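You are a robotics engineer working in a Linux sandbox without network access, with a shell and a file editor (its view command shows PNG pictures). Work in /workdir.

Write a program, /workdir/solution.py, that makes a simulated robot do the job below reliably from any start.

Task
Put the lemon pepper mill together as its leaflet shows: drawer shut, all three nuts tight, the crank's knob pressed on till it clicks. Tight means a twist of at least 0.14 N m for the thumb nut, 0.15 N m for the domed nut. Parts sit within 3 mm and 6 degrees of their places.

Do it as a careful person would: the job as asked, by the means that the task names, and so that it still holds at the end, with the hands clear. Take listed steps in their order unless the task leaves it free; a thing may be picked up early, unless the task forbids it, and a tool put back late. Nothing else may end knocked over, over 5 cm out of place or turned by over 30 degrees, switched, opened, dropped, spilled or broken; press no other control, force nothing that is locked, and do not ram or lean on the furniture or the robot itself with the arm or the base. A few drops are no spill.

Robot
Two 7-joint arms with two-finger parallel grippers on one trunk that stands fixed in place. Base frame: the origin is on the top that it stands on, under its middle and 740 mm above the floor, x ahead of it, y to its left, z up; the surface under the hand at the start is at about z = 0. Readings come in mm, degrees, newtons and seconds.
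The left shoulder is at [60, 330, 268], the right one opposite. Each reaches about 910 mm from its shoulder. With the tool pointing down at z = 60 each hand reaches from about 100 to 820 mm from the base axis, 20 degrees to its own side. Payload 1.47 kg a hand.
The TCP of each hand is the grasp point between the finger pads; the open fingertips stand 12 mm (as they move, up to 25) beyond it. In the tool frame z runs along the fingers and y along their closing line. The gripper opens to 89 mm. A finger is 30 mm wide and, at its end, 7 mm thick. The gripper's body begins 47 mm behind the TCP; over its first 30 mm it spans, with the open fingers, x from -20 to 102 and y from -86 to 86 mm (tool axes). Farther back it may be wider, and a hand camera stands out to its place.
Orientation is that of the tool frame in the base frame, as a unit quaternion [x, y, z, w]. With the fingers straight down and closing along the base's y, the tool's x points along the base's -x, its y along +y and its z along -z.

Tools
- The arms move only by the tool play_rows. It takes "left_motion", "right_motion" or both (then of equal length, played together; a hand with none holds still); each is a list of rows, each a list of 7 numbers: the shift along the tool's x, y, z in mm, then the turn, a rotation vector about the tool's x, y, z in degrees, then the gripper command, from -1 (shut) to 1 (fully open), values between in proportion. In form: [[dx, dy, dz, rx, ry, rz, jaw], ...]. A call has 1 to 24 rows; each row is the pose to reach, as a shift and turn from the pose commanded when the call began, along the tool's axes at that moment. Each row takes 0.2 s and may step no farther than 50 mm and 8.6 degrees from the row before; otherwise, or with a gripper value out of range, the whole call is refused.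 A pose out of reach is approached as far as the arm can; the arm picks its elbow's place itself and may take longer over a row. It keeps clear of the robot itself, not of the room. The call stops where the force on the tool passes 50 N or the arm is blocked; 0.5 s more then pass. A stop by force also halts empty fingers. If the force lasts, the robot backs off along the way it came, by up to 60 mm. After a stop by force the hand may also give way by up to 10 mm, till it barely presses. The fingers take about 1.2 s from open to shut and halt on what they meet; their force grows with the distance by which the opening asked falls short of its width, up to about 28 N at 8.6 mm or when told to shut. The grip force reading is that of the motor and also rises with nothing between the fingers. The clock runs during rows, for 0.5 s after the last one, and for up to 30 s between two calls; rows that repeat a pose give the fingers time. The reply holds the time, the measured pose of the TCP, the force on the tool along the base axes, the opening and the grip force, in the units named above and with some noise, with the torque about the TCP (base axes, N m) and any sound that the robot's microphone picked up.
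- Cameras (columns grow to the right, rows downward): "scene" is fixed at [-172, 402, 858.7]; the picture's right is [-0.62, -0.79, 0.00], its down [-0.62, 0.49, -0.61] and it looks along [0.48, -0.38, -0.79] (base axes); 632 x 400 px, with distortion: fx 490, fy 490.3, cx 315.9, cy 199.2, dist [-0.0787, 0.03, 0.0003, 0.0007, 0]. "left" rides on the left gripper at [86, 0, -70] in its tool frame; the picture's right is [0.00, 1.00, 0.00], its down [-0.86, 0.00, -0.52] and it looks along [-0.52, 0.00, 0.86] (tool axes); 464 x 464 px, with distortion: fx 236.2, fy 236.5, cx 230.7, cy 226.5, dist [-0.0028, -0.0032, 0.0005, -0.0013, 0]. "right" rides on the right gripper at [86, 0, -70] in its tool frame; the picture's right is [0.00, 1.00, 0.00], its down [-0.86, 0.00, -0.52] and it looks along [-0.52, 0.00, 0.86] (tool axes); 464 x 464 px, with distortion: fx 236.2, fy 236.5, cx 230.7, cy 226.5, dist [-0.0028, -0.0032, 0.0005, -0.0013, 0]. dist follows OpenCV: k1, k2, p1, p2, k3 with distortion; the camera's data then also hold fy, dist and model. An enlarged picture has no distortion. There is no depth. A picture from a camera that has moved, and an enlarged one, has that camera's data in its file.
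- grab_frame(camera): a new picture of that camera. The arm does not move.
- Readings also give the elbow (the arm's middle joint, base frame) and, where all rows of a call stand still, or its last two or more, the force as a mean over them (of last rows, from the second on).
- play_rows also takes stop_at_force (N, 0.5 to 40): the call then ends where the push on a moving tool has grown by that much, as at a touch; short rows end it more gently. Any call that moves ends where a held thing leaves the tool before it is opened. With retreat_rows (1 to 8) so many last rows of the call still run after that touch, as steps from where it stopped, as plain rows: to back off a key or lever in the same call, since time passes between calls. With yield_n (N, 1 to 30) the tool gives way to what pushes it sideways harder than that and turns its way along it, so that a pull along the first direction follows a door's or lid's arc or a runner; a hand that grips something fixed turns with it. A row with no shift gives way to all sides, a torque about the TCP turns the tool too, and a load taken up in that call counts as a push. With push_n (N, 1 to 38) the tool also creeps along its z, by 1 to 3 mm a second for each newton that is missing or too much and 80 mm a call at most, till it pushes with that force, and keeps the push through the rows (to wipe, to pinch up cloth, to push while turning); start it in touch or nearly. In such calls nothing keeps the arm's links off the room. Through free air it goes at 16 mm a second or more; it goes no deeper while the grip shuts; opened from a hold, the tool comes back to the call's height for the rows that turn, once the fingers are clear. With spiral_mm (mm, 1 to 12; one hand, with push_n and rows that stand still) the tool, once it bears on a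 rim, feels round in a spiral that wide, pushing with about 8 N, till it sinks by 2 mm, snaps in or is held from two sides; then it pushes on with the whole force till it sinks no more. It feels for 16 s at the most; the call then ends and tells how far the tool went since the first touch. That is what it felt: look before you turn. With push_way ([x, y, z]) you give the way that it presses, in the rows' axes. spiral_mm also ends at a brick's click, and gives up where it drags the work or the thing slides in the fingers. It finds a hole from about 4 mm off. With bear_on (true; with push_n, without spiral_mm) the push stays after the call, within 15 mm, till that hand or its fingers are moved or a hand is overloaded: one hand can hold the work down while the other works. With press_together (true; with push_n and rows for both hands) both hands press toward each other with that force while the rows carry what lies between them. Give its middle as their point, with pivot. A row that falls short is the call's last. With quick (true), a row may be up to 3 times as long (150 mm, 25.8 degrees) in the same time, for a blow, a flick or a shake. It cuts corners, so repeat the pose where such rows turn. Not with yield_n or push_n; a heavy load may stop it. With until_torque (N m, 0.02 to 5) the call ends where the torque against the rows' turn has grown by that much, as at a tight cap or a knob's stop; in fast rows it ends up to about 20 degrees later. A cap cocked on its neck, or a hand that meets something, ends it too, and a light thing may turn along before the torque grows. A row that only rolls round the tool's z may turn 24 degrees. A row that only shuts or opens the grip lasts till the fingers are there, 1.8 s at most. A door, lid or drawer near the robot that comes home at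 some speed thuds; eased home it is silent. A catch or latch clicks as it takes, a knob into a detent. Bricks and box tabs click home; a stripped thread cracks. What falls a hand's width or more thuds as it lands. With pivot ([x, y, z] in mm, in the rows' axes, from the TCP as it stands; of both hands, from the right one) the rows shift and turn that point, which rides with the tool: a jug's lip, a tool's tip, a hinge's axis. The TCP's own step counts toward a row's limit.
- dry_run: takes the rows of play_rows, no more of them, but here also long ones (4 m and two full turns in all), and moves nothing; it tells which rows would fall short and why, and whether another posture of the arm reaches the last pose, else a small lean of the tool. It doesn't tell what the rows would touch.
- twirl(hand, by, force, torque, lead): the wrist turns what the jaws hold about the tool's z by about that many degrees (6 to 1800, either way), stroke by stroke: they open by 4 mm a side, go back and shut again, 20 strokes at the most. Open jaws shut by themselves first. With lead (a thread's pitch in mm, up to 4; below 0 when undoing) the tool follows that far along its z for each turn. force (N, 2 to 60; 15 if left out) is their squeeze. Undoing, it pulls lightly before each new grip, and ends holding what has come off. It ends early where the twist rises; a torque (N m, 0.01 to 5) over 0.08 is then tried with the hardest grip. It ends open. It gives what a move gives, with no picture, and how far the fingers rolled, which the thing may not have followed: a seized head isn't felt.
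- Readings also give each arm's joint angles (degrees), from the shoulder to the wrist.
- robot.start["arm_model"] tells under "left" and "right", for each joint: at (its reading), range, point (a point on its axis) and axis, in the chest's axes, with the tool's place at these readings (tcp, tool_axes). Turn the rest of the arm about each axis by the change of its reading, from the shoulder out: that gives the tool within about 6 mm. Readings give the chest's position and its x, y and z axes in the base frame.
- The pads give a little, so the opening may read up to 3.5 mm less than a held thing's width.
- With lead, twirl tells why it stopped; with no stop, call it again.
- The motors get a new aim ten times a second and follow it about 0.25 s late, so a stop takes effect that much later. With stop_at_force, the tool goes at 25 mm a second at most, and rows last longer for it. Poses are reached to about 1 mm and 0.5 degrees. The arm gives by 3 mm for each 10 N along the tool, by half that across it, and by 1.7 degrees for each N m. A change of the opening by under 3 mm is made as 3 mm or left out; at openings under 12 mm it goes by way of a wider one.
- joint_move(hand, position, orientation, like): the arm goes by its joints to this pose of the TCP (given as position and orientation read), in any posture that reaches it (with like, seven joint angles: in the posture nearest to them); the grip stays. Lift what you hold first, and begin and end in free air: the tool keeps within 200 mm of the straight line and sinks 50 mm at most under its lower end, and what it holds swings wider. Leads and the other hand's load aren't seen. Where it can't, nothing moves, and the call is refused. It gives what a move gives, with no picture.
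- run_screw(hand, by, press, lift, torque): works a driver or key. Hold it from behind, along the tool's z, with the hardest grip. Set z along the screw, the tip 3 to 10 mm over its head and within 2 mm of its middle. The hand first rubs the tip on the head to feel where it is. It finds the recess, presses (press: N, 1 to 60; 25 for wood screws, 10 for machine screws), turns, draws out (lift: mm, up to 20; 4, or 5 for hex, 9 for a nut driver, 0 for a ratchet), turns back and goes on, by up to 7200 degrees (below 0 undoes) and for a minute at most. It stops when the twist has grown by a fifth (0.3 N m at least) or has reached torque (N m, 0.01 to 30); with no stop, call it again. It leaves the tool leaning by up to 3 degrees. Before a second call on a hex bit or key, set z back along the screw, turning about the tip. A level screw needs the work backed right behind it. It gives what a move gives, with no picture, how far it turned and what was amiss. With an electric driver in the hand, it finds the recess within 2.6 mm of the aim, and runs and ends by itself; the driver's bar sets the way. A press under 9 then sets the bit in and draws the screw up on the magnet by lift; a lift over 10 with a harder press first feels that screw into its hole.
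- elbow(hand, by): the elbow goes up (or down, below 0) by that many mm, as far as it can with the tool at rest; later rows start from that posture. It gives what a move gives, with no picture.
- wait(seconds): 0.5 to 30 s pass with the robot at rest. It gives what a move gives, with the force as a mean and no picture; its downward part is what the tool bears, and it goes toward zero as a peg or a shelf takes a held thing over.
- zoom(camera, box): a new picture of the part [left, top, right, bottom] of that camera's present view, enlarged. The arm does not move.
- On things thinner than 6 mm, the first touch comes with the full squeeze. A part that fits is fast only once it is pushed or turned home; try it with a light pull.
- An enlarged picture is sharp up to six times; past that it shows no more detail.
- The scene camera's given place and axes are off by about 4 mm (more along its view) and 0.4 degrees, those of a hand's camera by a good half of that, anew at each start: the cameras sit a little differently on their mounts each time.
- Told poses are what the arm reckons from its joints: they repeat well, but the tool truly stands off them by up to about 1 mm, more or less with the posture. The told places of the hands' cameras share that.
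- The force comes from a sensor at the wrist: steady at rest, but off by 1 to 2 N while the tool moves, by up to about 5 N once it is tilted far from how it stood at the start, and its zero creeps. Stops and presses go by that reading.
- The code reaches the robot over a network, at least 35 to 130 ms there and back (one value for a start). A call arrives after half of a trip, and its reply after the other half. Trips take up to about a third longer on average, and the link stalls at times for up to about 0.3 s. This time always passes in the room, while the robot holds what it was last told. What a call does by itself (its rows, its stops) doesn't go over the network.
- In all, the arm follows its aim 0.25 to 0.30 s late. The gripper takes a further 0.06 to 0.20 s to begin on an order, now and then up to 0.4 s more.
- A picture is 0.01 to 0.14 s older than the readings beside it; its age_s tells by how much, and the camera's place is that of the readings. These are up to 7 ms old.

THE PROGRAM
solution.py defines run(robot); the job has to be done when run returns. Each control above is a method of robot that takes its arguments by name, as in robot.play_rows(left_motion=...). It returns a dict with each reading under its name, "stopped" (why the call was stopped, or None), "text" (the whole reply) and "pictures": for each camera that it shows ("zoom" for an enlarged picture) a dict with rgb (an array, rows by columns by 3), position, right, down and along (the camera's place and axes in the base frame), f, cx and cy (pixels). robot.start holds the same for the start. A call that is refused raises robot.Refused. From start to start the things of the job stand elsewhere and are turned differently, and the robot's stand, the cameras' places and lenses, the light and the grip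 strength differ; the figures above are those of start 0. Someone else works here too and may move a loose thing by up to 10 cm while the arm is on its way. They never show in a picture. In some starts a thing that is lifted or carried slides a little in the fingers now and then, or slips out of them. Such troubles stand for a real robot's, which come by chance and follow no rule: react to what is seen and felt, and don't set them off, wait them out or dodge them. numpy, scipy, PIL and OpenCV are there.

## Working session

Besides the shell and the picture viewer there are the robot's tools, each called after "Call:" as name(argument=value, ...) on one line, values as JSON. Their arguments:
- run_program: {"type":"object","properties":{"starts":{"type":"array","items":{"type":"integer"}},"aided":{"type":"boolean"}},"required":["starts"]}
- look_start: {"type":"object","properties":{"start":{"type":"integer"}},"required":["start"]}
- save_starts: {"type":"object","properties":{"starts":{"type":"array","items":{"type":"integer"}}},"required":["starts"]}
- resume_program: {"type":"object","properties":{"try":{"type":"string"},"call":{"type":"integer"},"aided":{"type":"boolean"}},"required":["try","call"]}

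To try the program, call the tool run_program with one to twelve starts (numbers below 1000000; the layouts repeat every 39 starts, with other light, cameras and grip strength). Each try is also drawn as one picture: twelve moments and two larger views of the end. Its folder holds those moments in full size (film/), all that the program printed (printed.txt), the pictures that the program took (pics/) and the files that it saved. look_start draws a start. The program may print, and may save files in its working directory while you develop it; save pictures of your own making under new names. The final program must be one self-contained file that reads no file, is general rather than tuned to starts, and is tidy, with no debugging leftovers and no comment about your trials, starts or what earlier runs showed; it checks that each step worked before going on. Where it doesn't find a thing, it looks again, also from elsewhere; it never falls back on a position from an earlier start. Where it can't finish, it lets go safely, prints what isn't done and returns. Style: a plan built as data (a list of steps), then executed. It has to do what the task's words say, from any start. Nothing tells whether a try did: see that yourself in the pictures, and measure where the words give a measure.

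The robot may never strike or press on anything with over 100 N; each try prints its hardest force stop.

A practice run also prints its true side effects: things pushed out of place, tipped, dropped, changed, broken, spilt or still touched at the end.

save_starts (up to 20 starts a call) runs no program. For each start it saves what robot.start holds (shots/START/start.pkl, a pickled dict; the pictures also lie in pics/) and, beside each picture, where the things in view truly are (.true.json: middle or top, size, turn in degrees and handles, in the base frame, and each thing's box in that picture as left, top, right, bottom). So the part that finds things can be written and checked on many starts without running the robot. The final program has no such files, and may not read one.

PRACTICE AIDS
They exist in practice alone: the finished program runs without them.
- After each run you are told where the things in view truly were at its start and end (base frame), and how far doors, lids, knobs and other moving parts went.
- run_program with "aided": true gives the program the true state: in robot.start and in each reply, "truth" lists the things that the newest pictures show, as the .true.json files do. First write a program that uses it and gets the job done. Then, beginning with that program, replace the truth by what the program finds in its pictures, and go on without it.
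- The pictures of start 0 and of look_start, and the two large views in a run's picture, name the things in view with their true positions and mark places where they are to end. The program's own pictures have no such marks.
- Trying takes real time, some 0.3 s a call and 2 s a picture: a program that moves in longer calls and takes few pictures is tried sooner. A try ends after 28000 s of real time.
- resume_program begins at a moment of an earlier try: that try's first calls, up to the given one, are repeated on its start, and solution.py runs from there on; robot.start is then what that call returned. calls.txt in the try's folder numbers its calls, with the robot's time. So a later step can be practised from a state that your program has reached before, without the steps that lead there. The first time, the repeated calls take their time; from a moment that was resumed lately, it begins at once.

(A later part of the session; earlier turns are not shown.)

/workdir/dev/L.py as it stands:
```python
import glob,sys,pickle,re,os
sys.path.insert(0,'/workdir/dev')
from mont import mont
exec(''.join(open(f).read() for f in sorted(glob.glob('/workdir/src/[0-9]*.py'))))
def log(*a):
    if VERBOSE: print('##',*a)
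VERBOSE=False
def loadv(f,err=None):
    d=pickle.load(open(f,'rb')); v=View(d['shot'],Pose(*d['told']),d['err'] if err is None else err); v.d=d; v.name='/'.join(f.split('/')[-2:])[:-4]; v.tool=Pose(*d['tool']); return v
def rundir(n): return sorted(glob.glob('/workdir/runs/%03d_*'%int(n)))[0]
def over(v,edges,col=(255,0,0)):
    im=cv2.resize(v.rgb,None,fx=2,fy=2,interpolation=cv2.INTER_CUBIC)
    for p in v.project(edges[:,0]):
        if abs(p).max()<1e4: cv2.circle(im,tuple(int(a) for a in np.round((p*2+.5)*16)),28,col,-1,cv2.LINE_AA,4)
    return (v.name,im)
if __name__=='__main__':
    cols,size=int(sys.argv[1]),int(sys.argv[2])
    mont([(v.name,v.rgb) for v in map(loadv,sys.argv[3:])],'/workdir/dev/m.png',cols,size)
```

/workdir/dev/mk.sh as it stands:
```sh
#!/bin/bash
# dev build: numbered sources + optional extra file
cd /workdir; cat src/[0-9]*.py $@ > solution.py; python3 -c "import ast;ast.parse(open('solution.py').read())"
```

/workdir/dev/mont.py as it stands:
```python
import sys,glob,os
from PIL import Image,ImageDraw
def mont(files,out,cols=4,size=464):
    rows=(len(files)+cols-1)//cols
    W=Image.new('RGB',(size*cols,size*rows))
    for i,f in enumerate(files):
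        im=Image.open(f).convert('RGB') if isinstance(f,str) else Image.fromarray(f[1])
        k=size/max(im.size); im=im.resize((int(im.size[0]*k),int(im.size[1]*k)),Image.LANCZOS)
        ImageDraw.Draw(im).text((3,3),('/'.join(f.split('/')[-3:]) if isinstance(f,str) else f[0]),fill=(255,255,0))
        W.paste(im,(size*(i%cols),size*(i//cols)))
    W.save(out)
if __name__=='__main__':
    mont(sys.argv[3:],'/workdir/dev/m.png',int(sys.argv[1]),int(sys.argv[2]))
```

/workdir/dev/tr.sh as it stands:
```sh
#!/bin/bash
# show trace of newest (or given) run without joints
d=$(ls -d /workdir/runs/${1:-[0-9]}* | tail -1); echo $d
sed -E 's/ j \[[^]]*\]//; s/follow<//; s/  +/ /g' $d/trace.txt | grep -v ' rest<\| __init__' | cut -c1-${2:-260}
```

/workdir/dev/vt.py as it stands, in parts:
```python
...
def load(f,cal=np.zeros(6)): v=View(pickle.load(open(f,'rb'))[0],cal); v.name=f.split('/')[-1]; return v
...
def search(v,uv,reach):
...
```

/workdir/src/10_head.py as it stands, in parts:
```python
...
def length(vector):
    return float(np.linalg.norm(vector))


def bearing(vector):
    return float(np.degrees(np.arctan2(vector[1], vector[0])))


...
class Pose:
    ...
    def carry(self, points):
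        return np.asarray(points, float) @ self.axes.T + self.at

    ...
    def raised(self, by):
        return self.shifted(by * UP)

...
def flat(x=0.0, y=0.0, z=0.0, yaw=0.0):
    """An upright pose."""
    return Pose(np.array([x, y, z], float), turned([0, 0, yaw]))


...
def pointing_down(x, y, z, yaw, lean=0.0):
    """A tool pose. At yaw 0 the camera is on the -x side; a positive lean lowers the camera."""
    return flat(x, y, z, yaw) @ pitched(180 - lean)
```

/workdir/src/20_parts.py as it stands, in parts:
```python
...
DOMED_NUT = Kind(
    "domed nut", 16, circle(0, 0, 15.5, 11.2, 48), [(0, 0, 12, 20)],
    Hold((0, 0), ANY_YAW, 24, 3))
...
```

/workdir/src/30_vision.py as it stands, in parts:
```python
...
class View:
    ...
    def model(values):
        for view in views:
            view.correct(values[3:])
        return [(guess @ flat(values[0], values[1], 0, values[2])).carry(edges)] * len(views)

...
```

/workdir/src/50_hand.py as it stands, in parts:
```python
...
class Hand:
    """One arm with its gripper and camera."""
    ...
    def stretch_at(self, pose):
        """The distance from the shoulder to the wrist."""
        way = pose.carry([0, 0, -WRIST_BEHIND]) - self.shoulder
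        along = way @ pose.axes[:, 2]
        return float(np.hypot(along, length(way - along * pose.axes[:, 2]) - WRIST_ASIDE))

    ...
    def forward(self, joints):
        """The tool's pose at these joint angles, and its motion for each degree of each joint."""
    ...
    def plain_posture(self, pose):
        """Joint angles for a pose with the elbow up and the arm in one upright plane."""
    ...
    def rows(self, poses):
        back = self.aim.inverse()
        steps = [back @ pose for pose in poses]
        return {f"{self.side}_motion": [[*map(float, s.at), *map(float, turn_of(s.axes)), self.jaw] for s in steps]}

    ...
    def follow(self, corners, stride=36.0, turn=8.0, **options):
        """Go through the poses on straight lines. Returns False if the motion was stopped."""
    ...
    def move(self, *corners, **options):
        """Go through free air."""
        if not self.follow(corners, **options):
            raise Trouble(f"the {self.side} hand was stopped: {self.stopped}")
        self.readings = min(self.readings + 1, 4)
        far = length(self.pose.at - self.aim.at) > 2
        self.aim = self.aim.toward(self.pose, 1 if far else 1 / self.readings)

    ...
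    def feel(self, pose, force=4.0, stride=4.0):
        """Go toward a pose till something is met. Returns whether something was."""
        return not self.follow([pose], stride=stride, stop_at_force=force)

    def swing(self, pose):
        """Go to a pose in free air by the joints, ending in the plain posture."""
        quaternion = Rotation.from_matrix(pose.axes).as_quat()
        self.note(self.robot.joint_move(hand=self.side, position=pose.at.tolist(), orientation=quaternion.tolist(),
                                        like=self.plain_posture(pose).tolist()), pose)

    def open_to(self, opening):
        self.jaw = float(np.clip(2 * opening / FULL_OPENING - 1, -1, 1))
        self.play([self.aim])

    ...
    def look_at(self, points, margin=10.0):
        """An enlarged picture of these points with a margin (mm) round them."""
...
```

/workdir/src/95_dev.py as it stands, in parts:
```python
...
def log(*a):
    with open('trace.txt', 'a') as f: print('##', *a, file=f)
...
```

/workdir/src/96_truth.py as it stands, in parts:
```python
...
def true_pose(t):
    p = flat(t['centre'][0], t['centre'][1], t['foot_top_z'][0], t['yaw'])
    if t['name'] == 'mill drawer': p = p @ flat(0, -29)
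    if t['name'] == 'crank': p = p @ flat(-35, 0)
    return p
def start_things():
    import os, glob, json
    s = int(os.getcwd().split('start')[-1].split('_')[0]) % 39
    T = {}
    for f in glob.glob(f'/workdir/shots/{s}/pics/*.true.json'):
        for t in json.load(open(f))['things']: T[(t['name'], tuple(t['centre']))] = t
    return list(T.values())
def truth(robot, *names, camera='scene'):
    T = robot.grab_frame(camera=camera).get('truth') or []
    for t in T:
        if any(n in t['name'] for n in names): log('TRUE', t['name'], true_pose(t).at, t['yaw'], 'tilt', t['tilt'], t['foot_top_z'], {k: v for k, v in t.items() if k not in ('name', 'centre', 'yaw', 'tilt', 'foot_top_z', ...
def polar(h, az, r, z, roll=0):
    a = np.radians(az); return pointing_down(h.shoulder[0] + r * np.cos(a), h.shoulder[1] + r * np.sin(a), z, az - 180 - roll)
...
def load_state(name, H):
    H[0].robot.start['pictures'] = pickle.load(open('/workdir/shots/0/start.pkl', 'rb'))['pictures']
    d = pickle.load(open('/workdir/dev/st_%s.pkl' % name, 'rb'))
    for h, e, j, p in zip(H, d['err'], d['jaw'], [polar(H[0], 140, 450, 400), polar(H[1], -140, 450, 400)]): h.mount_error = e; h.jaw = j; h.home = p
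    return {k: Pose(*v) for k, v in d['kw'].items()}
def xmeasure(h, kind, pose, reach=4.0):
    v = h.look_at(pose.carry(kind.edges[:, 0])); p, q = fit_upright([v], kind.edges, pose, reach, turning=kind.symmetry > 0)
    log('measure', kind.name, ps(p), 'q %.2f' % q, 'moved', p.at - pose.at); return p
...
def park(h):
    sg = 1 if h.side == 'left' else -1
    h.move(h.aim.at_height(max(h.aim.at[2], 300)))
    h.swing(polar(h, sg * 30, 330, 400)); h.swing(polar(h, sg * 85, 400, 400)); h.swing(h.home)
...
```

View /workdir/dev/m.png

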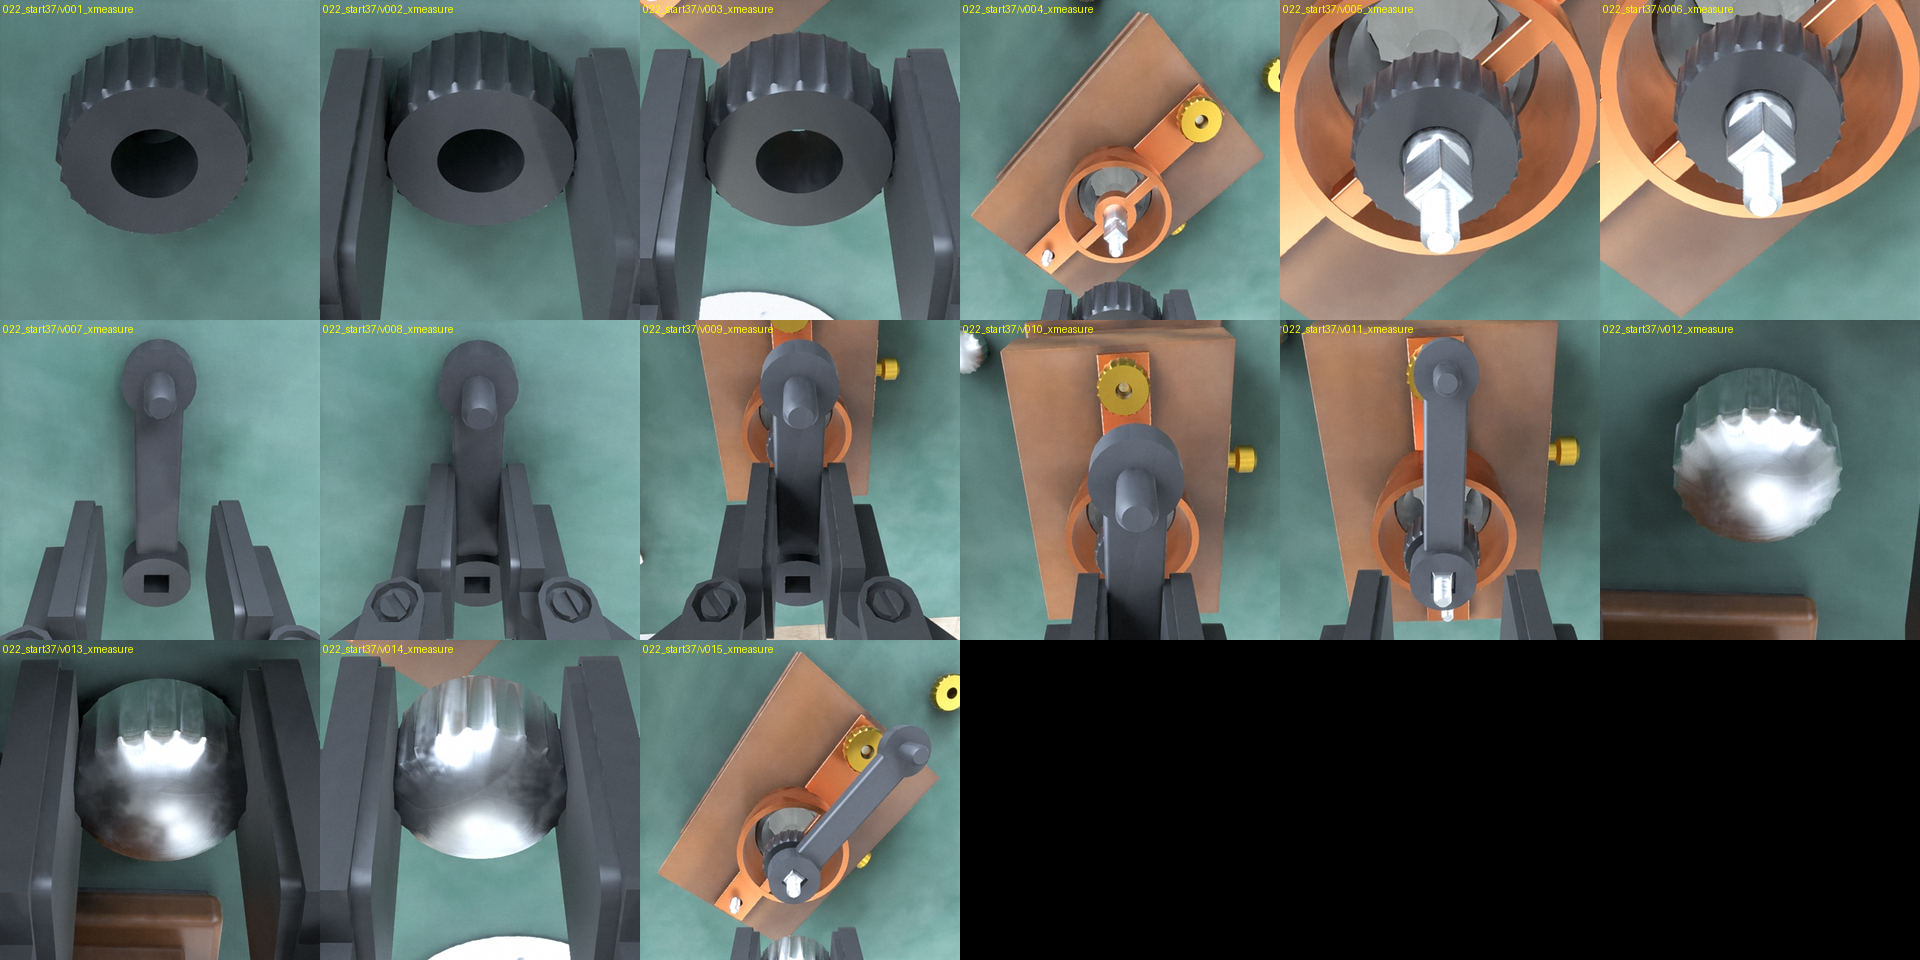

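```bash
cd /workdir && tail -8 runs/022_start37/calls.txt; tail -1 runs/022_start37/trace.txt | cut -c1-400; cat > dev/t1.py <<'EOF'
from L import *
class R: start=pickle.load(open('/workdir/shots/37/start.pkl','rb'))
H=[Hand(R,'left'),Hand(R,'right')]
h=H[1]; print(h.model['range']); print(np.array(h.model['point'])); print(np.array(h.model['axis']), h.model['at'], h.model['tcp'])
for c in ([289.5,42.4],[330,150],[330,350]):
  c=np.array(c); b=bearing(c-h.shoulder[:2])
  for d in (-40,0,30,60):
    for lean,flip in ((-45,0),(-65,0),(-85,0),(45,1),(65,1)):
        head=b+d; u=np.array([np.cos(np.radians(head)),np.sin(np.radians(head))])
        p=pointing_down(*(c-60*u),128,head+(0 if flip else 180),lean)@flat(0,0,-24.5)
        j=h.plain_posture(p); t,_=h.forward(j)
        print(c,d,lean,p.axes[:,2].round(2),j.round(),'err %.1f'%length(t.at-p.at),'st %.0f'%h.stretch_at(p))
EOF
cd dev; python3 t1.py
```

```text
413 582.6 s play_rows
414 584.4 s play_rows
415 585.8 s play_rows
416 585.9 s grab_frame
417 587.9 s play_rows
418 588.0 s grab_frame
419 589.2 s play_rows
420 592.6 s play_rows
t: 592.6 l follow<move [288.5  41.7 171.4] yaw -108.4 F [-0.5  1.1 -0.3] T [-0.15 -0.04  0.02] w 32.0 j [ 166 -116  -51  134  -84  135 -175] left hand out of reach, approached as far as the arm can: row 7 (row 7: joint 2, 7 at its end (1 is at the shoulder); short by 1.0 mm and 17.0 degrees)
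[[-175.0, 175.0], [-116.0, 118.0], [-175.0, 175.0], [-3.0, 181.0], [-175.0, 175.0], [-95.0, 178.0], [-175.0, 175.0]]
[[  60.  -330.     0. ]
 [  60.  -330.     0. ]
 [  12.3 -366.7  286.8]
 [  52.4 -334.6  297.6]
 [ 326.4 -115.4  285.2]
 [ 326.4 -115.4  285.2]
 [ 385.9  -68.   188.2]]
[[ 0.    0.    1.  ]
 [-0.61  0.79  0.  ]
 [-0.16 -0.13  0.98]
 [-0.62  0.78 -0.  ]
 [ 0.76  0.6  -0.25]
 [-0.62  0.78 -0.  ]
 [ 0.   -0.   -1.  ]] [37.58, -11.86, 1.11, 116.62, 0.21, 75.22, -141.37] [385.9, -68.0, 38.4]
[289.5  42.4] -40 -45 [ 0.67  0.22 -0.71] [ 81. -17.   0. 157. -73.  41. 121.] err 0.0 st 222
[289.5  42.4] -40 -65 [ 0.86  0.29 -0.42] [ 95.  -7.   0. 159. -89.  62. 148.] err 0.0 st 209
[289.5  42.4] -40 -85 [ 0.95  0.31 -0.09] [106.  12.   0. 155. -91.  85. 167.] err 0.0 st 228
[289.5  42.4] -40 45 [ 0.67  0.22 -0.71] [ 81. -17.   0. 157. -73.  41. -59.] err 0.0 st 222
[289.5  42.4] -40 65 [ 0.86  0.29 -0.42] [ 95.  -7.   0. 159. -89.  62. -32.] err 0.0 st 209
[289.5  42.4] 0 -45 [ 0.37  0.6  -0.71] [ 58. -22.   0. 181.   0. -24.  -0.] err 0.0 st 132
[289.5  42.4] 0 -65 [ 0.48  0.77 -0.42] [ 58.  22.   0. 180.   0. -88.   0.] err 0.0 st 137
[289.5  42.4] 0 -85 [ 0.52  0.85 -0.09] [  58.   58.    0.  165.    0. -128.    0.] err 0.0 st 121
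[289.5  42.4] 0 45 [ 0.37  0.6  -0.71] [  58.  -22.    0.  181.   -0.  -24. -180.] err 0.0 st 132
[289.5  42.4] 0 65 [ 0.48  0.77 -0.42] [  58.   22.    0.  180.   -0.  -87. -180.] err 0.0 st 137
[289.5  42.4] 30 -45 [ 0.02  0.71 -0.71] [  43.  -23.    0.  163.   83.   30. -117.] err 0.0 st 184
[289.5  42.4] 30 -65 [ 0.03  0.91 -0.42] [  28.  -15.    0.  167.  103.   54. -149.] err 0.0 st 162
[289.5  42.4] 30 -85 [ 0.03  1.   -0.09] [  13.    7.    0.  165.  104.   83. -171.] err 0.0 st 179
[289.5  42.4] 30 45 [ 0.02  0.71 -0.71] [ 43. -23.   0. 163.  83.  30.  63.] err 0.0 st 184
[289.5  42.4] 30 65 [ 0.03  0.91 -0.42] [ 28. -15.   0. 167. 103.  54.  31.] err 0.0 st 162
[289.5  42.4] 60 -45 [-0.34  0.62 -0.71] [  29.   -3.    0.  142.   57.   57. -129.] err 0.0 st 309
[289.5  42.4] 60 -65 [-0.43  0.8  -0.42] [  18.    9.    0.  139.   68.   74. -147.] err 0.0 st 315
[289.5  42.4] 60 -85 [-0.47  0.88 -0.09] [  12.   25.    0.  134.   73.   91. -159.] err 0.0 st 339
[289.5  42.4] 60 45 [-0.34  0.62 -0.71] [ 29.  -3.   0. 142.  57.  57.  51.] err 0.0 st 309
[289.5  42.4] 60 65 [-0.43  0.8  -0.42] [ 18.   9.   0. 139.  68.  74.  33.] err 0.0 st 315
[330 150] -40 -45 [ 0.66  0.25 -0.71] [ 76.   3.   0. 137. -76.  37. 118.] err 0.0 st 322
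[330 150] -40 -65 [ 0.85  0.32 -0.42] [ 86.   9.   0. 140. -97.  56. 145.] err 0.0 st 302
[330 150] -40 -85 [ 0.93  0.35 -0.09] [  94.   22.    0.  139. -104.   80.  161.] err 0.0 st 311
[330 150] -40 45 [ 0.66  0.25 -0.71] [ 76.   3.   0. 137. -76.  37. -62.] err 0.0 st 322
[330 150] -40 65 [ 0.85  0.32 -0.42] [ 86.   9.   0. 140. -97.  56. -35.] err 0.0 st 302
[330 150] 0 -45 [ 0.35  0.62 -0.71] [ 61.   0.   0. 160.   0. -25.  -0.] err 0.0 st 245
[330 150] 0 -65 [ 0.44  0.79 -0.42] [ 61.  22.   0. 162.   0. -69.  -0.] err 0.0 st 232
[330 150] 0 -85 [ 0.49  0.87 -0.09] [  61.   48.    0.  151.    0. -104.    0.] err 0.0 st 230
[330 150] 0 45 [ 0.35  0.62 -0.71] [  61.    0.    0.  159.   -0.  -25. -180.] err 0.0 st 245
[330 150] 0 65 [ 0.44  0.79 -0.42] [  61.   22.    0.  162.   -0.  -69. -180.] err 0.0 st 232
[330 150] 30 -45 [-0.01  0.71 -0.71] [  51.   -1.    0.  142.   87.   27. -117.] err 0.0 st 289
[330 150] 30 -65 [-0.01  0.91 -0.42] [  41.    3.    0.  146.  113.   49. -149.] err 0.0 st 262
[330 150] 30 -85 [-0.01  1.   -0.09] [  31.   16.    0.  148.  119.   77. -166.] err 0.0 st 268
[330 150] 30 45 [-0.01  0.71 -0.71] [ 51.  -1.   0. 142.  87.  27.  63.] err 0.0 st 289
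[330 150] 30 65 [-0.01  0.91 -0.42] [ 41.   3.   0. 146. 113.  49.  31.] err 0.0 st 262
[330 150] 60 -45 [-0.36  0.61 -0.71] [  38.   14.    0.  122.   58.   55. -123.] err 0.0 st 404
[330 150] 60 -65 [-0.46  0.78 -0.42] [  30.   22.    0.  121.   74.   71. -140.] err 0.0 st 403
[330 150] 60 -85 [-0.51  0.86 -0.09] [  24.   34.    0.  117.   82.   89. -151.] err 0.0 st 418
[330 150] 60 45 [-0.36  0.61 -0.71] [ 38.  14.   0. 122.  58.  55.  57.] err 0.0 st 404
[330 150] 60 65 [-0.46  0.78 -0.42] [ 30.  22.   0. 121.  74.  71.  40.] err 0.0 st 403
[330 350] -40 -45 [ 0.62  0.34 -0.71] [ 79.  31.   0.  99. -65.  37. 101.] err 0.0 st 493
[330 350] -40 -65 [ 0.8   0.43 -0.42] [ 85.  33.   0. 103. -96.  49. 131.] err 0.0 st 469
[330 350] -40 -85 [ 0.88  0.47 -0.09] [  90.   41.    0.  104. -112.   70.  148.] err 0.0 st 469
[330 350] -40 45 [ 0.62  0.34 -0.71] [ 79.  31.   0.  99. -65.  37. -79.] err 0.0 st 493
[330 350] -40 65 [ 0.8   0.43 -0.42] [ 85.  33.   0. 103. -96.  49. -49.] err 0.0 st 469
[330 350] 0 -45 [ 0.26  0.66 -0.71] [ 68.  25.   0. 121.   0. -12.  -0.] err 0.0 st 426
[330 350] 0 -65 [ 0.33  0.84 -0.42] [ 68.  36.   0. 126.   0. -47.  -0.] err 0.0 st 404
[330 350] 0 -85 [ 0.37  0.93 -0.09] [ 68.  53.   0. 118.   0. -76.  -0.] err 0.0 st 410
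[330 350] 0 45 [ 0.26  0.66 -0.71] [  68.   25.    0.  121.   -0.  -12. -180.] err 0.0 st 426
[330 350] 0 65 [ 0.33  0.84 -0.42] [  68.   36.    0.  126.   -0.  -47. -180.] err 0.0 st 404
[330 350] 30 -45 [-0.1   0.7  -0.71] [ 62.  28.   0. 105.  72.  26. -98.] err 0.0 st 464
[330 350] 30 -65 [-0.13  0.9  -0.42] [  57.   29.    0.  110.  111.   40. -137.] err 0.0 st 435
[330 350] 30 -85 [-0.14  0.99 -0.09] [  51.   36.    0.  114.  126.   65. -156.] err 0.0 st 433
[330 350] 30 45 [-0.1   0.7  -0.71] [ 62.  28.   0. 105.  72.  26.  82.] err 0.0 st 464
[330 350] 30 65 [-0.13  0.9  -0.42] [ 57.  29.   0. 110. 111.  40.  43.] err 0.0 st 435
[330 350] 60 -45 [-0.44  0.55 -0.71] [  51.   44.    0.   77.   53.   60. -105.] err 0.0 st 570
[330 350] 60 -65 [-0.56  0.71 -0.42] [  46.   48.    0.   78.   74.   69. -122.] err 0.0 st 561
[330 350] 60 -85 [-0.62  0.78 -0.09] [  42.   58.    0.   75.   89.   84. -133.] err 0.0 st 569
[330 350] 60 45 [-0.44  0.55 -0.71] [51. 44.  0. 77. 53. 60. 75.] err 0.0 st 570
[330 350] 60 65 [-0.56  0.71 -0.42] [46. 48.  0. 78. 74. 69. 58.] err 0.0 st 561
```

```bash
cd /workdir && cat > src/x_6.py <<'EOF'
def run(robot):
    import re
    H=[Hand(robot,'left'),Hand(robot,'right')]; S=load_state('e',H)
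    T={t['name']:true_pose(t) for t in start_things()}
    h,o=H; box=S['box']; h.jaw=2*31.5/89-1; o.jaw=-1
    c=np.array([289.4,41.9]); b=bearing(c-o.shoulder[:2]); log(h.joints)
    y0=bearing(c-h.shoulder[:2])-180
    h.move(pointing_down(*c,171.2,y0),turn=20)
    o.swing(polar(o,-60,350,400)); o.swing(polar(o,0,330,350))
    def stop(d,lean,r,z=128):
        head=b+d; u=np.array([np.cos(np.radians(head)),np.sin(np.radians(head))])
        return pointing_down(*(c-r*u),z,head+(0 if lean>0 else 180),lean)@flat(0,0,-24.5)
    RS=list(range(140,30,-10))
    for d,lean in ((40,-65),(40,-45),(40,30),(40,45),(40,65)):
        o.swing(polar(o,10,330,350)); o.swing(stop(d,lean,220,230)); out=[]
        for roll in (-135,-90,-45,0,45,90,135):
            h.move(pointing_down(*c,171.2,y0-roll/2),pointing_down(*c,171.2,y0-roll),turn=23)
            t=robot.dry_run(**o.rows([stop(d,lean,r) for r in RS]))['text']; m=re.search(r'rows? (\d+)',t)
            out.append('%d:%s'%(roll,'%d%s'%(RS[max(0,int(m.group(1))-1)],'o' if 'other arm' in t[:200] else 'x') if 'fall short' in t else 'ok'))
        h.move(pointing_down(*c,171.2,y0),turn=23)
        print(d,lean,o.joints.round(),' '.join(out))
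EOF
dev/mk.sh src/x_6.py
```

```text
(no output)
```

Call:
resume_program(try="022_start37", call=419, aided=true)

```text
start 37: the program ran to its end; ended at 684 s after 88 calls; force stops 0; side effects: none; picture: runs/023_start37/film.png
truly, at the start (base frame, mm): mill box middle [289.0, 43.0, 44.0], turned -92.0 degrees; mill drawer middle [85.0, 182.0, 20.0], turned 53.0 degrees; ring burr middle [371.0, 348.0, 14.0], turned -160.0 degrees; burr shaft middle [289.0, 277.0, 46.0], turned 37.0 degrees; copper hopper middle [378.0, 224.0, 18.0], turned 83.0 degrees; setting collar middle [151.0, -14.0, 7.0], turned 61.0 degrees; crank middle [145.0, -102.0, 12.0], turned -15.0 degrees; thumb nut middle [253.0, -143.0, 8.0], turned 49.0 degrees; thumb nut middle [245.0, -75.0, 8.0], turned 145.0 degrees; domed nut middle [375.0, -27.0, 10.0], turned 98.0 degrees; crank knob middle [421.0, -78.0, 17.0], turned -57.0 degrees; leaflet middle [565.0, 43.0, 133.0], turned -90.0 degrees; juice glass middle [300.0, -360.0, 31.0], turned -90.0 degrees
truly, at the end (base frame, mm): mill box middle [289.0, 42.0, 44.0], turned -92.0 degrees; mill drawer middle [271.0, 43.0, 28.0], turned -92.0 degrees; ring burr middle [290.0, 42.0, 70.0], turned 148.0 degrees; burr shaft middle [290.0, 42.0, 102.0], turned -91.0 degrees; copper hopper middle [289.0, 42.0, 92.0], turned 88.0 degrees; setting collar middle [290.0, 42.0, 117.0], turned 87.0 degrees; crank middle [254.0, 43.0, 134.0], turned 179.0 degrees; thumb nut middle [287.0, -20.0, 86.0], turned -31.0 degrees; thumb nut middle [245.0, -75.0, 8.0], turned 145.0 degrees; domed nut middle [289.0, 42.0, 153.0], turned -57.0 degrees; crank knob middle [421.0, -78.0, 17.0], turned -57.0 degrees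; juice glass middle [300.0, -360.0, 31.0], turned -90.0 degrees; leaflet middle [565.0, 43.0, 133.0], turned -90.0 degrees; large cone middle [210.0, -410.0, 28.0], turned -90.0 degrees; spouted juice bowl middle [338.0, -475.0, 20.0], turned -90.0 degrees; drip coaster middle [190.0, -500.0, 8.0], turned -90.0 degrees
40 -65 [ -15.  -21.   -2.  152.   55.   90. -136.] -135:ok -90:ok -45:ok 0:ok 45:ok 90:ok 135:ok
40 -45 [  -3.  -34.   -1.  152.   44.   78. -118.] -135:ok -90:ok -45:ok 0:ok 45:ok 90:ok 135:ok
40 30 [  7. -38.  -0. 150.  32.  72.  77.] -135:ok -90:ok -45:ok 0:ok 45:ok 90:ok 135:ok
40 45 [ -4. -34.  -1. 152.  44.  78.  61.] -135:ok -90:ok -45:ok 0:ok 45:ok 90:ok 135:ok
40 65 [-17. -21.   0. 152.  55.  91.  43.] -135:ok -90:ok -45:ok 0:ok 45:ok 90:ok 135:ok
```

```bash
cd /workdir && cat > src/x_6.py <<'EOF'
def run(robot):
    import re
    H=[Hand(robot,'left'),Hand(robot,'right')]; S=load_state('e',H)
    T={t['name']:true_pose(t) for t in start_things()}
    h,o=H; box=S['box']; h.jaw=2*31.5/89-1; o.jaw=-1
    c=np.array([289.4,41.9]); b=bearing(c-o.shoulder[:2]); log(h.joints)
    y0=bearing(c-h.shoulder[:2])-180
    h.move(pointing_down(*c,171.2,y0),turn=20)
    o.swing(polar(o,-60,350,400)); o.swing(polar(o,0,330,350))
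    def stop(d,lean,r,z=128):
        head=b+d; u=np.array([np.cos(np.radians(head)),np.sin(np.radians(head))])
        return pointing_down(*(c-r*u),z,head+(0 if lean>0 else 180),lean)@flat(0,0,-24.5)
    o.swing(stop(40,60,200,230)); o.move(stop(40,60,110)); o.feel(stop(40,60,58))
    c=pointing_down(*c,173,y0); z=0
    h.look_at(box.carry([[80,80,120],[-80,-80,120]]))
    for i in range(14):
        h.open_to(32); h.move(c@flat(0,0,z,-90),turn=23); h.open_to(0)
        ok=h.follow([c@flat(0,0,z+.5,90)],turn=13,until_torque=0.07); z+=.5; truth(robot,'crank','domed',camera='left')
        if not ok and i>7: break
    for i in range(3):
        h.open_to(32); h.move(c@flat(0,0,z,-45),turn=23); h.open_to(0)
        ok=h.follow([c@flat(0,0,z,45)],turn=2,until_torque=0.2); truth(robot,'crank','domed','shaft','box',camera='left')
    h.open_to(32); h.move(h.aim.raised(50)); xmeasure(h,DOMED_NUT,box@flat(0,0,138));  h.look_at(box.carry([[80,80,120],[-80,-80,120]]))
    o.move(stop(40,60,110),stop(40,60,200,230)); truth(robot,'crank','domed','shaft','box',camera='left')
EOF
dev/mk.sh src/x_6.py
```

```text
(no output)
```

Call:
resume_program(try="022_start37", call=419, aided=true)

```text
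start 37: the program crashed; ended at 610 s after 12 calls; force stops 0; side effects: pm dome is still touched; picture: runs/024_start37/film.png
truly, at the start (base frame, mm): mill box middle [289.0, 43.0, 44.0], turned -92.0 degrees; mill drawer middle [85.0, 182.0, 20.0], turned 53.0 degrees; ring burr middle [371.0, 348.0, 14.0], turned -160.0 degrees; burr shaft middle [289.0, 277.0, 46.0], turned 37.0 degrees; copper hopper middle [378.0, 224.0, 18.0], turned 83.0 degrees; setting collar middle [151.0, -14.0, 7.0], turned 61.0 degrees; crank middle [145.0, -102.0, 12.0], turned -15.0 degrees; thumb nut middle [253.0, -143.0, 8.0], turned 49.0 degrees; thumb nut middle [245.0, -75.0, 8.0], turned 145.0 degrees; domed nut middle [375.0, -27.0, 10.0], turned 98.0 degrees; crank knob middle [421.0, -78.0, 17.0], turned -57.0 degrees; leaflet middle [565.0, 43.0, 133.0], turned -90.0 degrees; juice glass middle [300.0, -360.0, 31.0], turned -90.0 degrees
truly, at the end (base frame, mm): mill box middle [289.0, 42.0, 44.0], turned -92.0 degrees; mill drawer middle [271.0, 43.0, 28.0], turned -92.0 degrees; ring burr middle [290.0, 42.0, 70.0], turned 148.0 degrees; burr shaft middle [290.0, 42.0, 102.0], turned -63.0 degrees; copper hopper middle [289.0, 42.0, 92.0], turned 88.0 degrees; setting collar middle [289.0, 42.0, 117.0], turned 88.0 degrees; crank middle [258.0, 26.0, 134.0], turned -153.0 degrees; thumb nut middle [287.0, -20.0, 86.0], turned -31.0 degrees; thumb nut middle [245.0, -75.0, 8.0], turned 145.0 degrees; domed nut middle [290.0, 42.0, 153.0], turned 76.0 degrees; crank knob middle [421.0, -78.0, 17.0], turned -57.0 degrees; leaflet middle [565.0, 43.0, 133.0], turned -90.0 degrees; large cone middle [210.0, -410.0, 28.0], turned -90.0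 degrees
Traceback (most recent call last):
  File "solution.py", line 625, in run
    ok=h.follow([c@flat(0,0,z+.5,90)],turn=13,until_torque=0.07); z+=.5; truth(robot,'crank','domed',camera='left')
  File "solution.py", line 445, in follow
    raise Trouble(f"the {self.side} arm fell short of its pose")
<run_path>.Trouble: the left arm fell short of its pose
```

```bash
cd /workdir && dev/tr.sh "" 400 | grep -v 'calib \[.*yaw.*F\|park\|PIC\|settle\|via\|move<xpick\|feel<xpick\|knob\| move \| rest \|open_to' | sed 's/: the force on the tool changed by as much.*//' | tail -n 150; tail -1 runs/024_start37/calls.txt
```

```text
/workdir/runs/024_start37
## [ 34.2 -16.1 16.9 142.8 5.5 52.7 -108.3]
t: 593.3 r swing [ 235.5 -632.8 399.8] yaw 120.0 F [-0.1 -0.3 -0.1] T [0.06 0. 0.01] w 0.0 
t: 595.5 r swing [ 390.3 -329.5 350.6] yaw -179.8 F [ 0.1 -0.7 0.5] T [0.11 0.03 0.01] w 0.0 
t: 597.4 r swing [ 321.4 -177.1 242.1] yaw 98.2 F [-0.3 -0.8 0.5] T [-0.01 -0.02 -0.05] w 0.0 
t: 602.2 r feel [301. -36.2 140.5] yaw 98.4 F [-0.3 -1. 0.6] T [-0.01 -0.02 -0.05] w 0.0 
t: 610.1 l follow [289.9 42.2 173.1] yaw -8.7 F [-0.4 0.9 2.8] T [-0.05 -0.08 0.01] w 23.9 left hand out of reach, approached as far as the arm can: row 11 (row 11: the arm would meet the robot's body; short by 0.0 mm and 9.0 degrees)
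431 610.1 s play_rows
```

View /workdir/runs/024_start37/film.png

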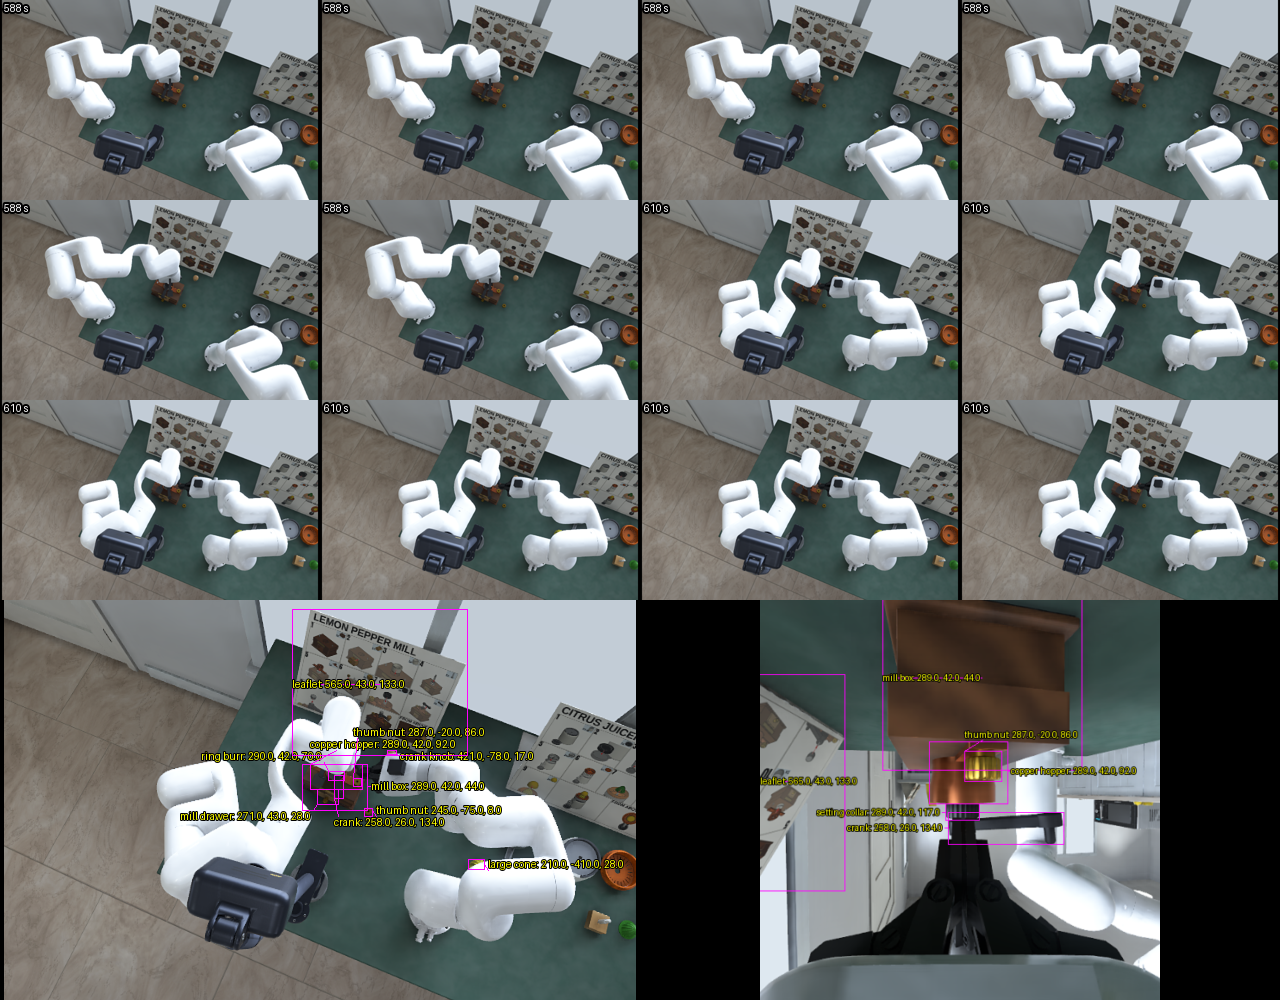

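```bash
cd /workdir && grep ' l ' runs/024_start37/trace.txt | cut -c1-260; grep ' l ' runs/023_start37/trace.txt | cut -c1-160 | head -12;  grep ' l ' runs/021_start37/trace.txt | cut -c1-160 | sed -n '25,45p'
```

```text
t: 589.2 l __init__ [289.2  41.8 171.3] yaw 24.6 F [-0.4  0.1 -0.1] T [-0.02 -0.05  0.  ] w 31.5 j [  34  -16   17  143    6   53 -108] 
t: 591.1 l follow<move [289.3  41.4 170.8] yaw 128.7 F [-0.3  0.5  0.1] T [-0.06 -0.05  0.  ] w 31.5 j [ 20 -18  30 142  11  53  -8] 
t: 603.3 l rest [289.5  41.5 171.1] yaw 128.6 F [-0.1  0.3  0. ] T [-0.03 -0.02  0.  ] w 32.0 j [ 21 -18  30 142  11  53  -9] 
t: 604.3 l open_to [289.5  41.5 171.1] yaw 128.6 F [-0.3  0.2 -0.2] T [-0.03 -0.04  0.  ] w 32.0 j [ 21 -18  30 142  11  53  -9] 
t: 605.7 l follow<move [289.4  42.7 172.6] yaw -141.5 F [-0.4  0.6 -0.7] T [-0.08 -0.04  0.01] w 32.0 j [  4 -22  45 142  19  55  75] 
t: 607.1 l open_to [289.3  42.3 173.1] yaw -141.6 F [0.  0.1 0.2] T [-0.04 -0.03  0.01] w 23.9 j [  4 -22  45 142  19  56  75] 
t: 610.1 l follow [289.9  42.2 173.1] yaw -8.7 F [-0.4  0.9  2.8] T [-0.05 -0.08  0.01] w 23.9 j [-35 -66  69 137  59  86 176] left hand out of reach, approached as far as the arm can: row 11 (row 11: the arm would meet the robot's body; short by 0.0 mm and 9.
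t: 589.2 l __init__ [289.2  41.8 171.3] yaw 24.6 F [-0.4  0.1 -0.1] T [-0.02 -0.05  0.  ] w 31.5 j [  34  -16   17  143    6   53 -108] 
t: 591.1 l follow<move [289.3  41.4 170.8] yaw 128.7 F [-0.3  0.5  0.1] T [-0.06 -0.05  0.  ] w 31.5 j [ 20 -18  30 142  11  53  -8] 
t: 601.8 l follow<move [290.2  42.  171.3] yaw -96.5 F [-0.4  0.6 -0.3] T [-0.07 -0.07  0.01] w 32.0 j [ -4 -25  53 142  24  57 115] 
t: 603.8 l follow<move [289.   42.2 171.5] yaw -141.5 F [-0.4  0.5 -0.3] T [-0.08 -0.06  0.  ] w 32.0 j [  4 -22  45 142  19  55  75] 
t: 605.2 l follow<move [289.3  42.4 171.5] yaw 173.5 F [-0.1  0.4 -0.4] T [-0.06 -0.02  0.01] w 32.0 j [ 13 -20  37 143  14  54  33] 
t: 606.7 l follow<move [289.1  42.3 170.9] yaw 128.2 F [-0.1  0.3 -0.2] T [-0.04 -0.01  0.01] w 32.0 j [ 20 -18  30 143  11  53  -9] 
t: 607.8 l follow<move [289.   42.1 171.4] yaw 83.4 F [-0.3  0.3  0.2] T [-0.03 -0.05  0.  ] w 32.0 j [ 27 -17  23 143   8  53 -52] 
t: 609.1 l follow<move [289.4  42.4 171.4] yaw 38.3 F [-0.2  0.5 -0.2] T [-0.07 -0.03  0.01] w 32.0 j [ 34 -16  17 143   6  53 -95] 
t: 610.6 l follow<move [289.1  41.8 170.9] yaw -6.5 F [-0.2  0.6 -0.1] T [-0.08 -0.04  0.01] w 31.5 j [  40  -16   11  143    4   53 -138] 
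t: 612.6 l follow<move [289.2  41.9 170.8] yaw 128.8 F [-0.1  0.3 -0.1] T [-0.05  0.02  0.01] w 31.5 j [ 20 -18  31 142  11  54  -9] 
t: 621.1 l follow<move [289.4  41.8 170.8] yaw -96.3 F [ 0.4  0.2 -0.5] T [-0.03  0.05  0.  ] w 32.0 j [ -4 -25  52 142  24  57 116] 
t: 623.1 l follow<move [289.7  41.9 171.3] yaw -141.6 F [-0.3  0.6 -0.3] T [-0.08 -0.05  0.01] w 32.0 j [  6 -21  43 142  18  55  76] 
t: 327.6 l follow [286.8 -19.6 115.4] yaw 22.6 F [-0.4  0.   0.1] T [ 0.01 -0.02 -0.02] w 21.6 j [  37    0   20  137    0   43 -100] 
t: 328.6 l open_to [286.8 -19.6 115.4] yaw 22.6 F [-0.4  0.2  0. ] T [-0.03 -0.05  0.  ] w 28.3 j [  37    0   20  137    0   43 -100] 
t: 330.4 l follow<move [286.9 -19.6 115.2] yaw 153.1 F [-0.3  0.2 -0.1] T [-0.01 -0.03  0.  ] w 28.3 j [ 36   0  21 137   0  43  30] 
t: 331.7 l open_to [286.9 -19.5 115.2] yaw 152.7 F [0.1 0.5 0.2] T [ 0.   -0.01 -0.02] w 21.2 j [ 36   0  21 137   0  43  30] 
t: 335.3 l follow [287.  -19.5 114.9] yaw 22.7 F [ 0.1 -0.1 -0.2] T [ 0.02 -0.01 -0.01] w 20.5 j [  35    0   22  138    0   43 -100] 
t: 336.3 l open_to [287.  -19.5 114.8] yaw 22.7 F [-0.1  0.1  0. ] T [-0.01 -0.02 -0.01] w 29.7 j [  35    0   22  138    0   43 -100] 
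t: 338.3 l follow<move [286.8 -18.8 114.6] yaw 152.8 F [-0.7  0.6 -0.4] T [-0.06 -0.07 -0.01] w 29.7 j [ 34   0  23 138   0  43  30] 
t: 339.7 l open_to [287.2 -19.6 114.6] yaw 152.8 F [-0.7 -0.4 -0.1] T [-0.02 -0.04 -0.01] w 20.5 j [ 34   0  23 137   0  43  30] 
t: 344.1 l follow [286.8 -19.6 114.2] yaw 22.5 F [-0.3  0.3  0.1] T [0.   0.   0.02] w 20.5 j [  34    0   23  138    0   43 -100] 
t: 345.4 l open_to [286.7 -19.7 115.1] yaw 22.5 F [-0.1  0.5  0.1] T [-0.06  0.01  0.  ] w 29.7 j [  34    0   23  138    0   43 -100] 
t: 347.2 l follow<move [286.8 -19.7 114.8] yaw 152.9 F [-0.3  0.3 -0.2] T [-0.02 -0.04  0.  ] w 29.7 j [ 33   0  24 137   0  43  30] 
t: 348.4 l open_to [286.9 -19.6 114.8] yaw 152.3 F [-0.2  0.2  0. ] T [ 0.01 -0.05  0.  ] w 20.5 j [ 33   0  24 137   0  43  29] 
t: 352.4 l follow [286.8 -19.8 114.6] yaw 22.5 F [-0.1  0.1  0.2] T [-0.02  0.    0.02] w 20.5 j [  33    0   24  138    0   43 -100] 
t: 353.7 l open_to [286.8 -19.7 114.5] yaw 22.4 F [-0.2  0.2  0.1] T [-0.02 -0.02  0.  ] w 29.7 j [  33    0   24  138    0   43 -100] 
t: 355.6 l follow<move [286.8 -18.9 114.5] yaw 152.6 F [-0.4  0.3  0. ] T [-0.04 -0.05  0.  ] w 29.7 j [ 32   0  25 138   0  43  30] 
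t: 356.8 l open_to [286.5 -19.2 114.4] yaw 152.5 F [-1.5 -1.3  0. ] T [-0.05 -0.03  0.  ] w 20.5 j [ 32   0  25 138   0  42  30] 
t: 360.2 l follow [287.3 -19.1 113.7] yaw 22.6 F [-0.4 -0.2  0.3] T [ 0.01 -0.06  0.01] w 20.5 j [  32    0   25  138    0   42 -101] 
t: 361.2 l open_to [287.3 -19.1 113.6] yaw 22.6 F [-0.4  0.3  0.2] T [-0.04 -0.06 -0.01] w 29.7 j [  32    0   25  138    0   42 -101] 
t: 363.1 l follow<move [287.3 -19.1 113.5] yaw 152.7 F [-0.2  0.4 -0.3] T [-0.05 -0.02 -0.01] w 29.7 j [ 32   0  25 138   0  42  30] 
t: 364.5 l open_to [287.1 -19.5 113.5] yaw 152.6 F [-1.1 -1.1 -0.1] T [-0.06 -0.02 -0.01] w 20.5 j [ 32   0  25 138   0  42  30] 
t: 368.6 l follow [286.9 -19.6 113.1] yaw 22.8 F [-0.4  0.2  0.1] T [-0.02 -0.04  0.  ] w 20.5 j [  31    0   26  138    0   42 -100] 
```

```bash
cd /workdir && sed -i 's/h.move(c@flat(0,0,z,-90),turn=23)/h.move(c@flat(0,0,z),c@flat(0,0,z,-90),turn=23)/; s/h.follow(\[c@flat(0,0,z+.5,90)\]/h.follow([c@flat(0,0,z+.25),c@flat(0,0,z+.5,90)]/' src/x_6.py && cat >> src/x_6.py <<'EOF'
    o.swing(polar(o,10,330,350)); park(o)
EOF
dev/mk.sh src/x_6.py
```

```text
(no output)
```

Call:
resume_program(try="022_start37", call=419, aided=true)

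```text
start 37: the program crashed; ended at 748 s after 82 calls; force stops 0; side effects: pm crank is still touched; picture: runs/025_start37/film.png
truly, at the start (base frame, mm): mill box middle [289.0, 43.0, 44.0], turned -92.0 degrees; mill drawer middle [85.0, 182.0, 20.0], turned 53.0 degrees; ring burr middle [371.0, 348.0, 14.0], turned -160.0 degrees; burr shaft middle [289.0, 277.0, 46.0], turned 37.0 degrees; copper hopper middle [378.0, 224.0, 18.0], turned 83.0 degrees; setting collar middle [151.0, -14.0, 7.0], turned 61.0 degrees; crank middle [145.0, -102.0, 12.0], turned -15.0 degrees; thumb nut middle [253.0, -143.0, 8.0], turned 49.0 degrees; thumb nut middle [245.0, -75.0, 8.0], turned 145.0 degrees; domed nut middle [375.0, -27.0, 10.0], turned 98.0 degrees; crank knob middle [421.0, -78.0, 17.0], turned -57.0 degrees; leaflet middle [565.0, 43.0, 133.0], turned -90.0 degrees; juice glass middle [300.0, -360.0, 31.0], turned -90.0 degrees
truly, at the end (base frame, mm): mill box middle [289.0, 43.0, 44.0], turned -92.0 degrees; mill drawer middle [271.0, 43.0, 28.0], turned -92.0 degrees; ring burr middle [289.0, 43.0, 70.0], turned 148.0 degrees; burr shaft middle [290.0, 42.0, 103.0], turned 21.0 degrees; copper hopper middle [289.0, 42.0, 92.0], turned 88.0 degrees; setting collar middle [289.0, 42.0, 117.0], turned 87.0 degrees; crank middle [303.0, 8.0, 134.0], turned -68.0 degrees; thumb nut middle [287.0, -19.0, 86.0], turned -30.0 degrees; thumb nut middle [245.0, -75.0, 8.0], turned 145.0 degrees; domed nut middle [290.0, 40.0, 149.0], turned 44.0 degrees; crank knob middle [421.0, -78.0, 17.0], turned -57.0 degrees; leaflet middle [565.0, 43.0, 133.0], turned -90.0 degrees; large cone middle [210.0, -410.0, 28.0], turned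 -90.0 degrees
Traceback (most recent call last):
  File "solution.py", line 631, in run
    o.move(stop(40,60,110),stop(40,60,200,230)); truth(robot,'crank','domed','shaft','box',camera='left')
           ~~~~^^^^^^^^^^^
  File "solution.py", line 619, in stop
    return pointing_down(*(c-r*u),z,head+(0 if lean>0 else 180),lean)@flat(0,0,-24.5)
                           ~^~~~
TypeError: unsupported operand type(s) for -: 'Pose' and 'float'
```

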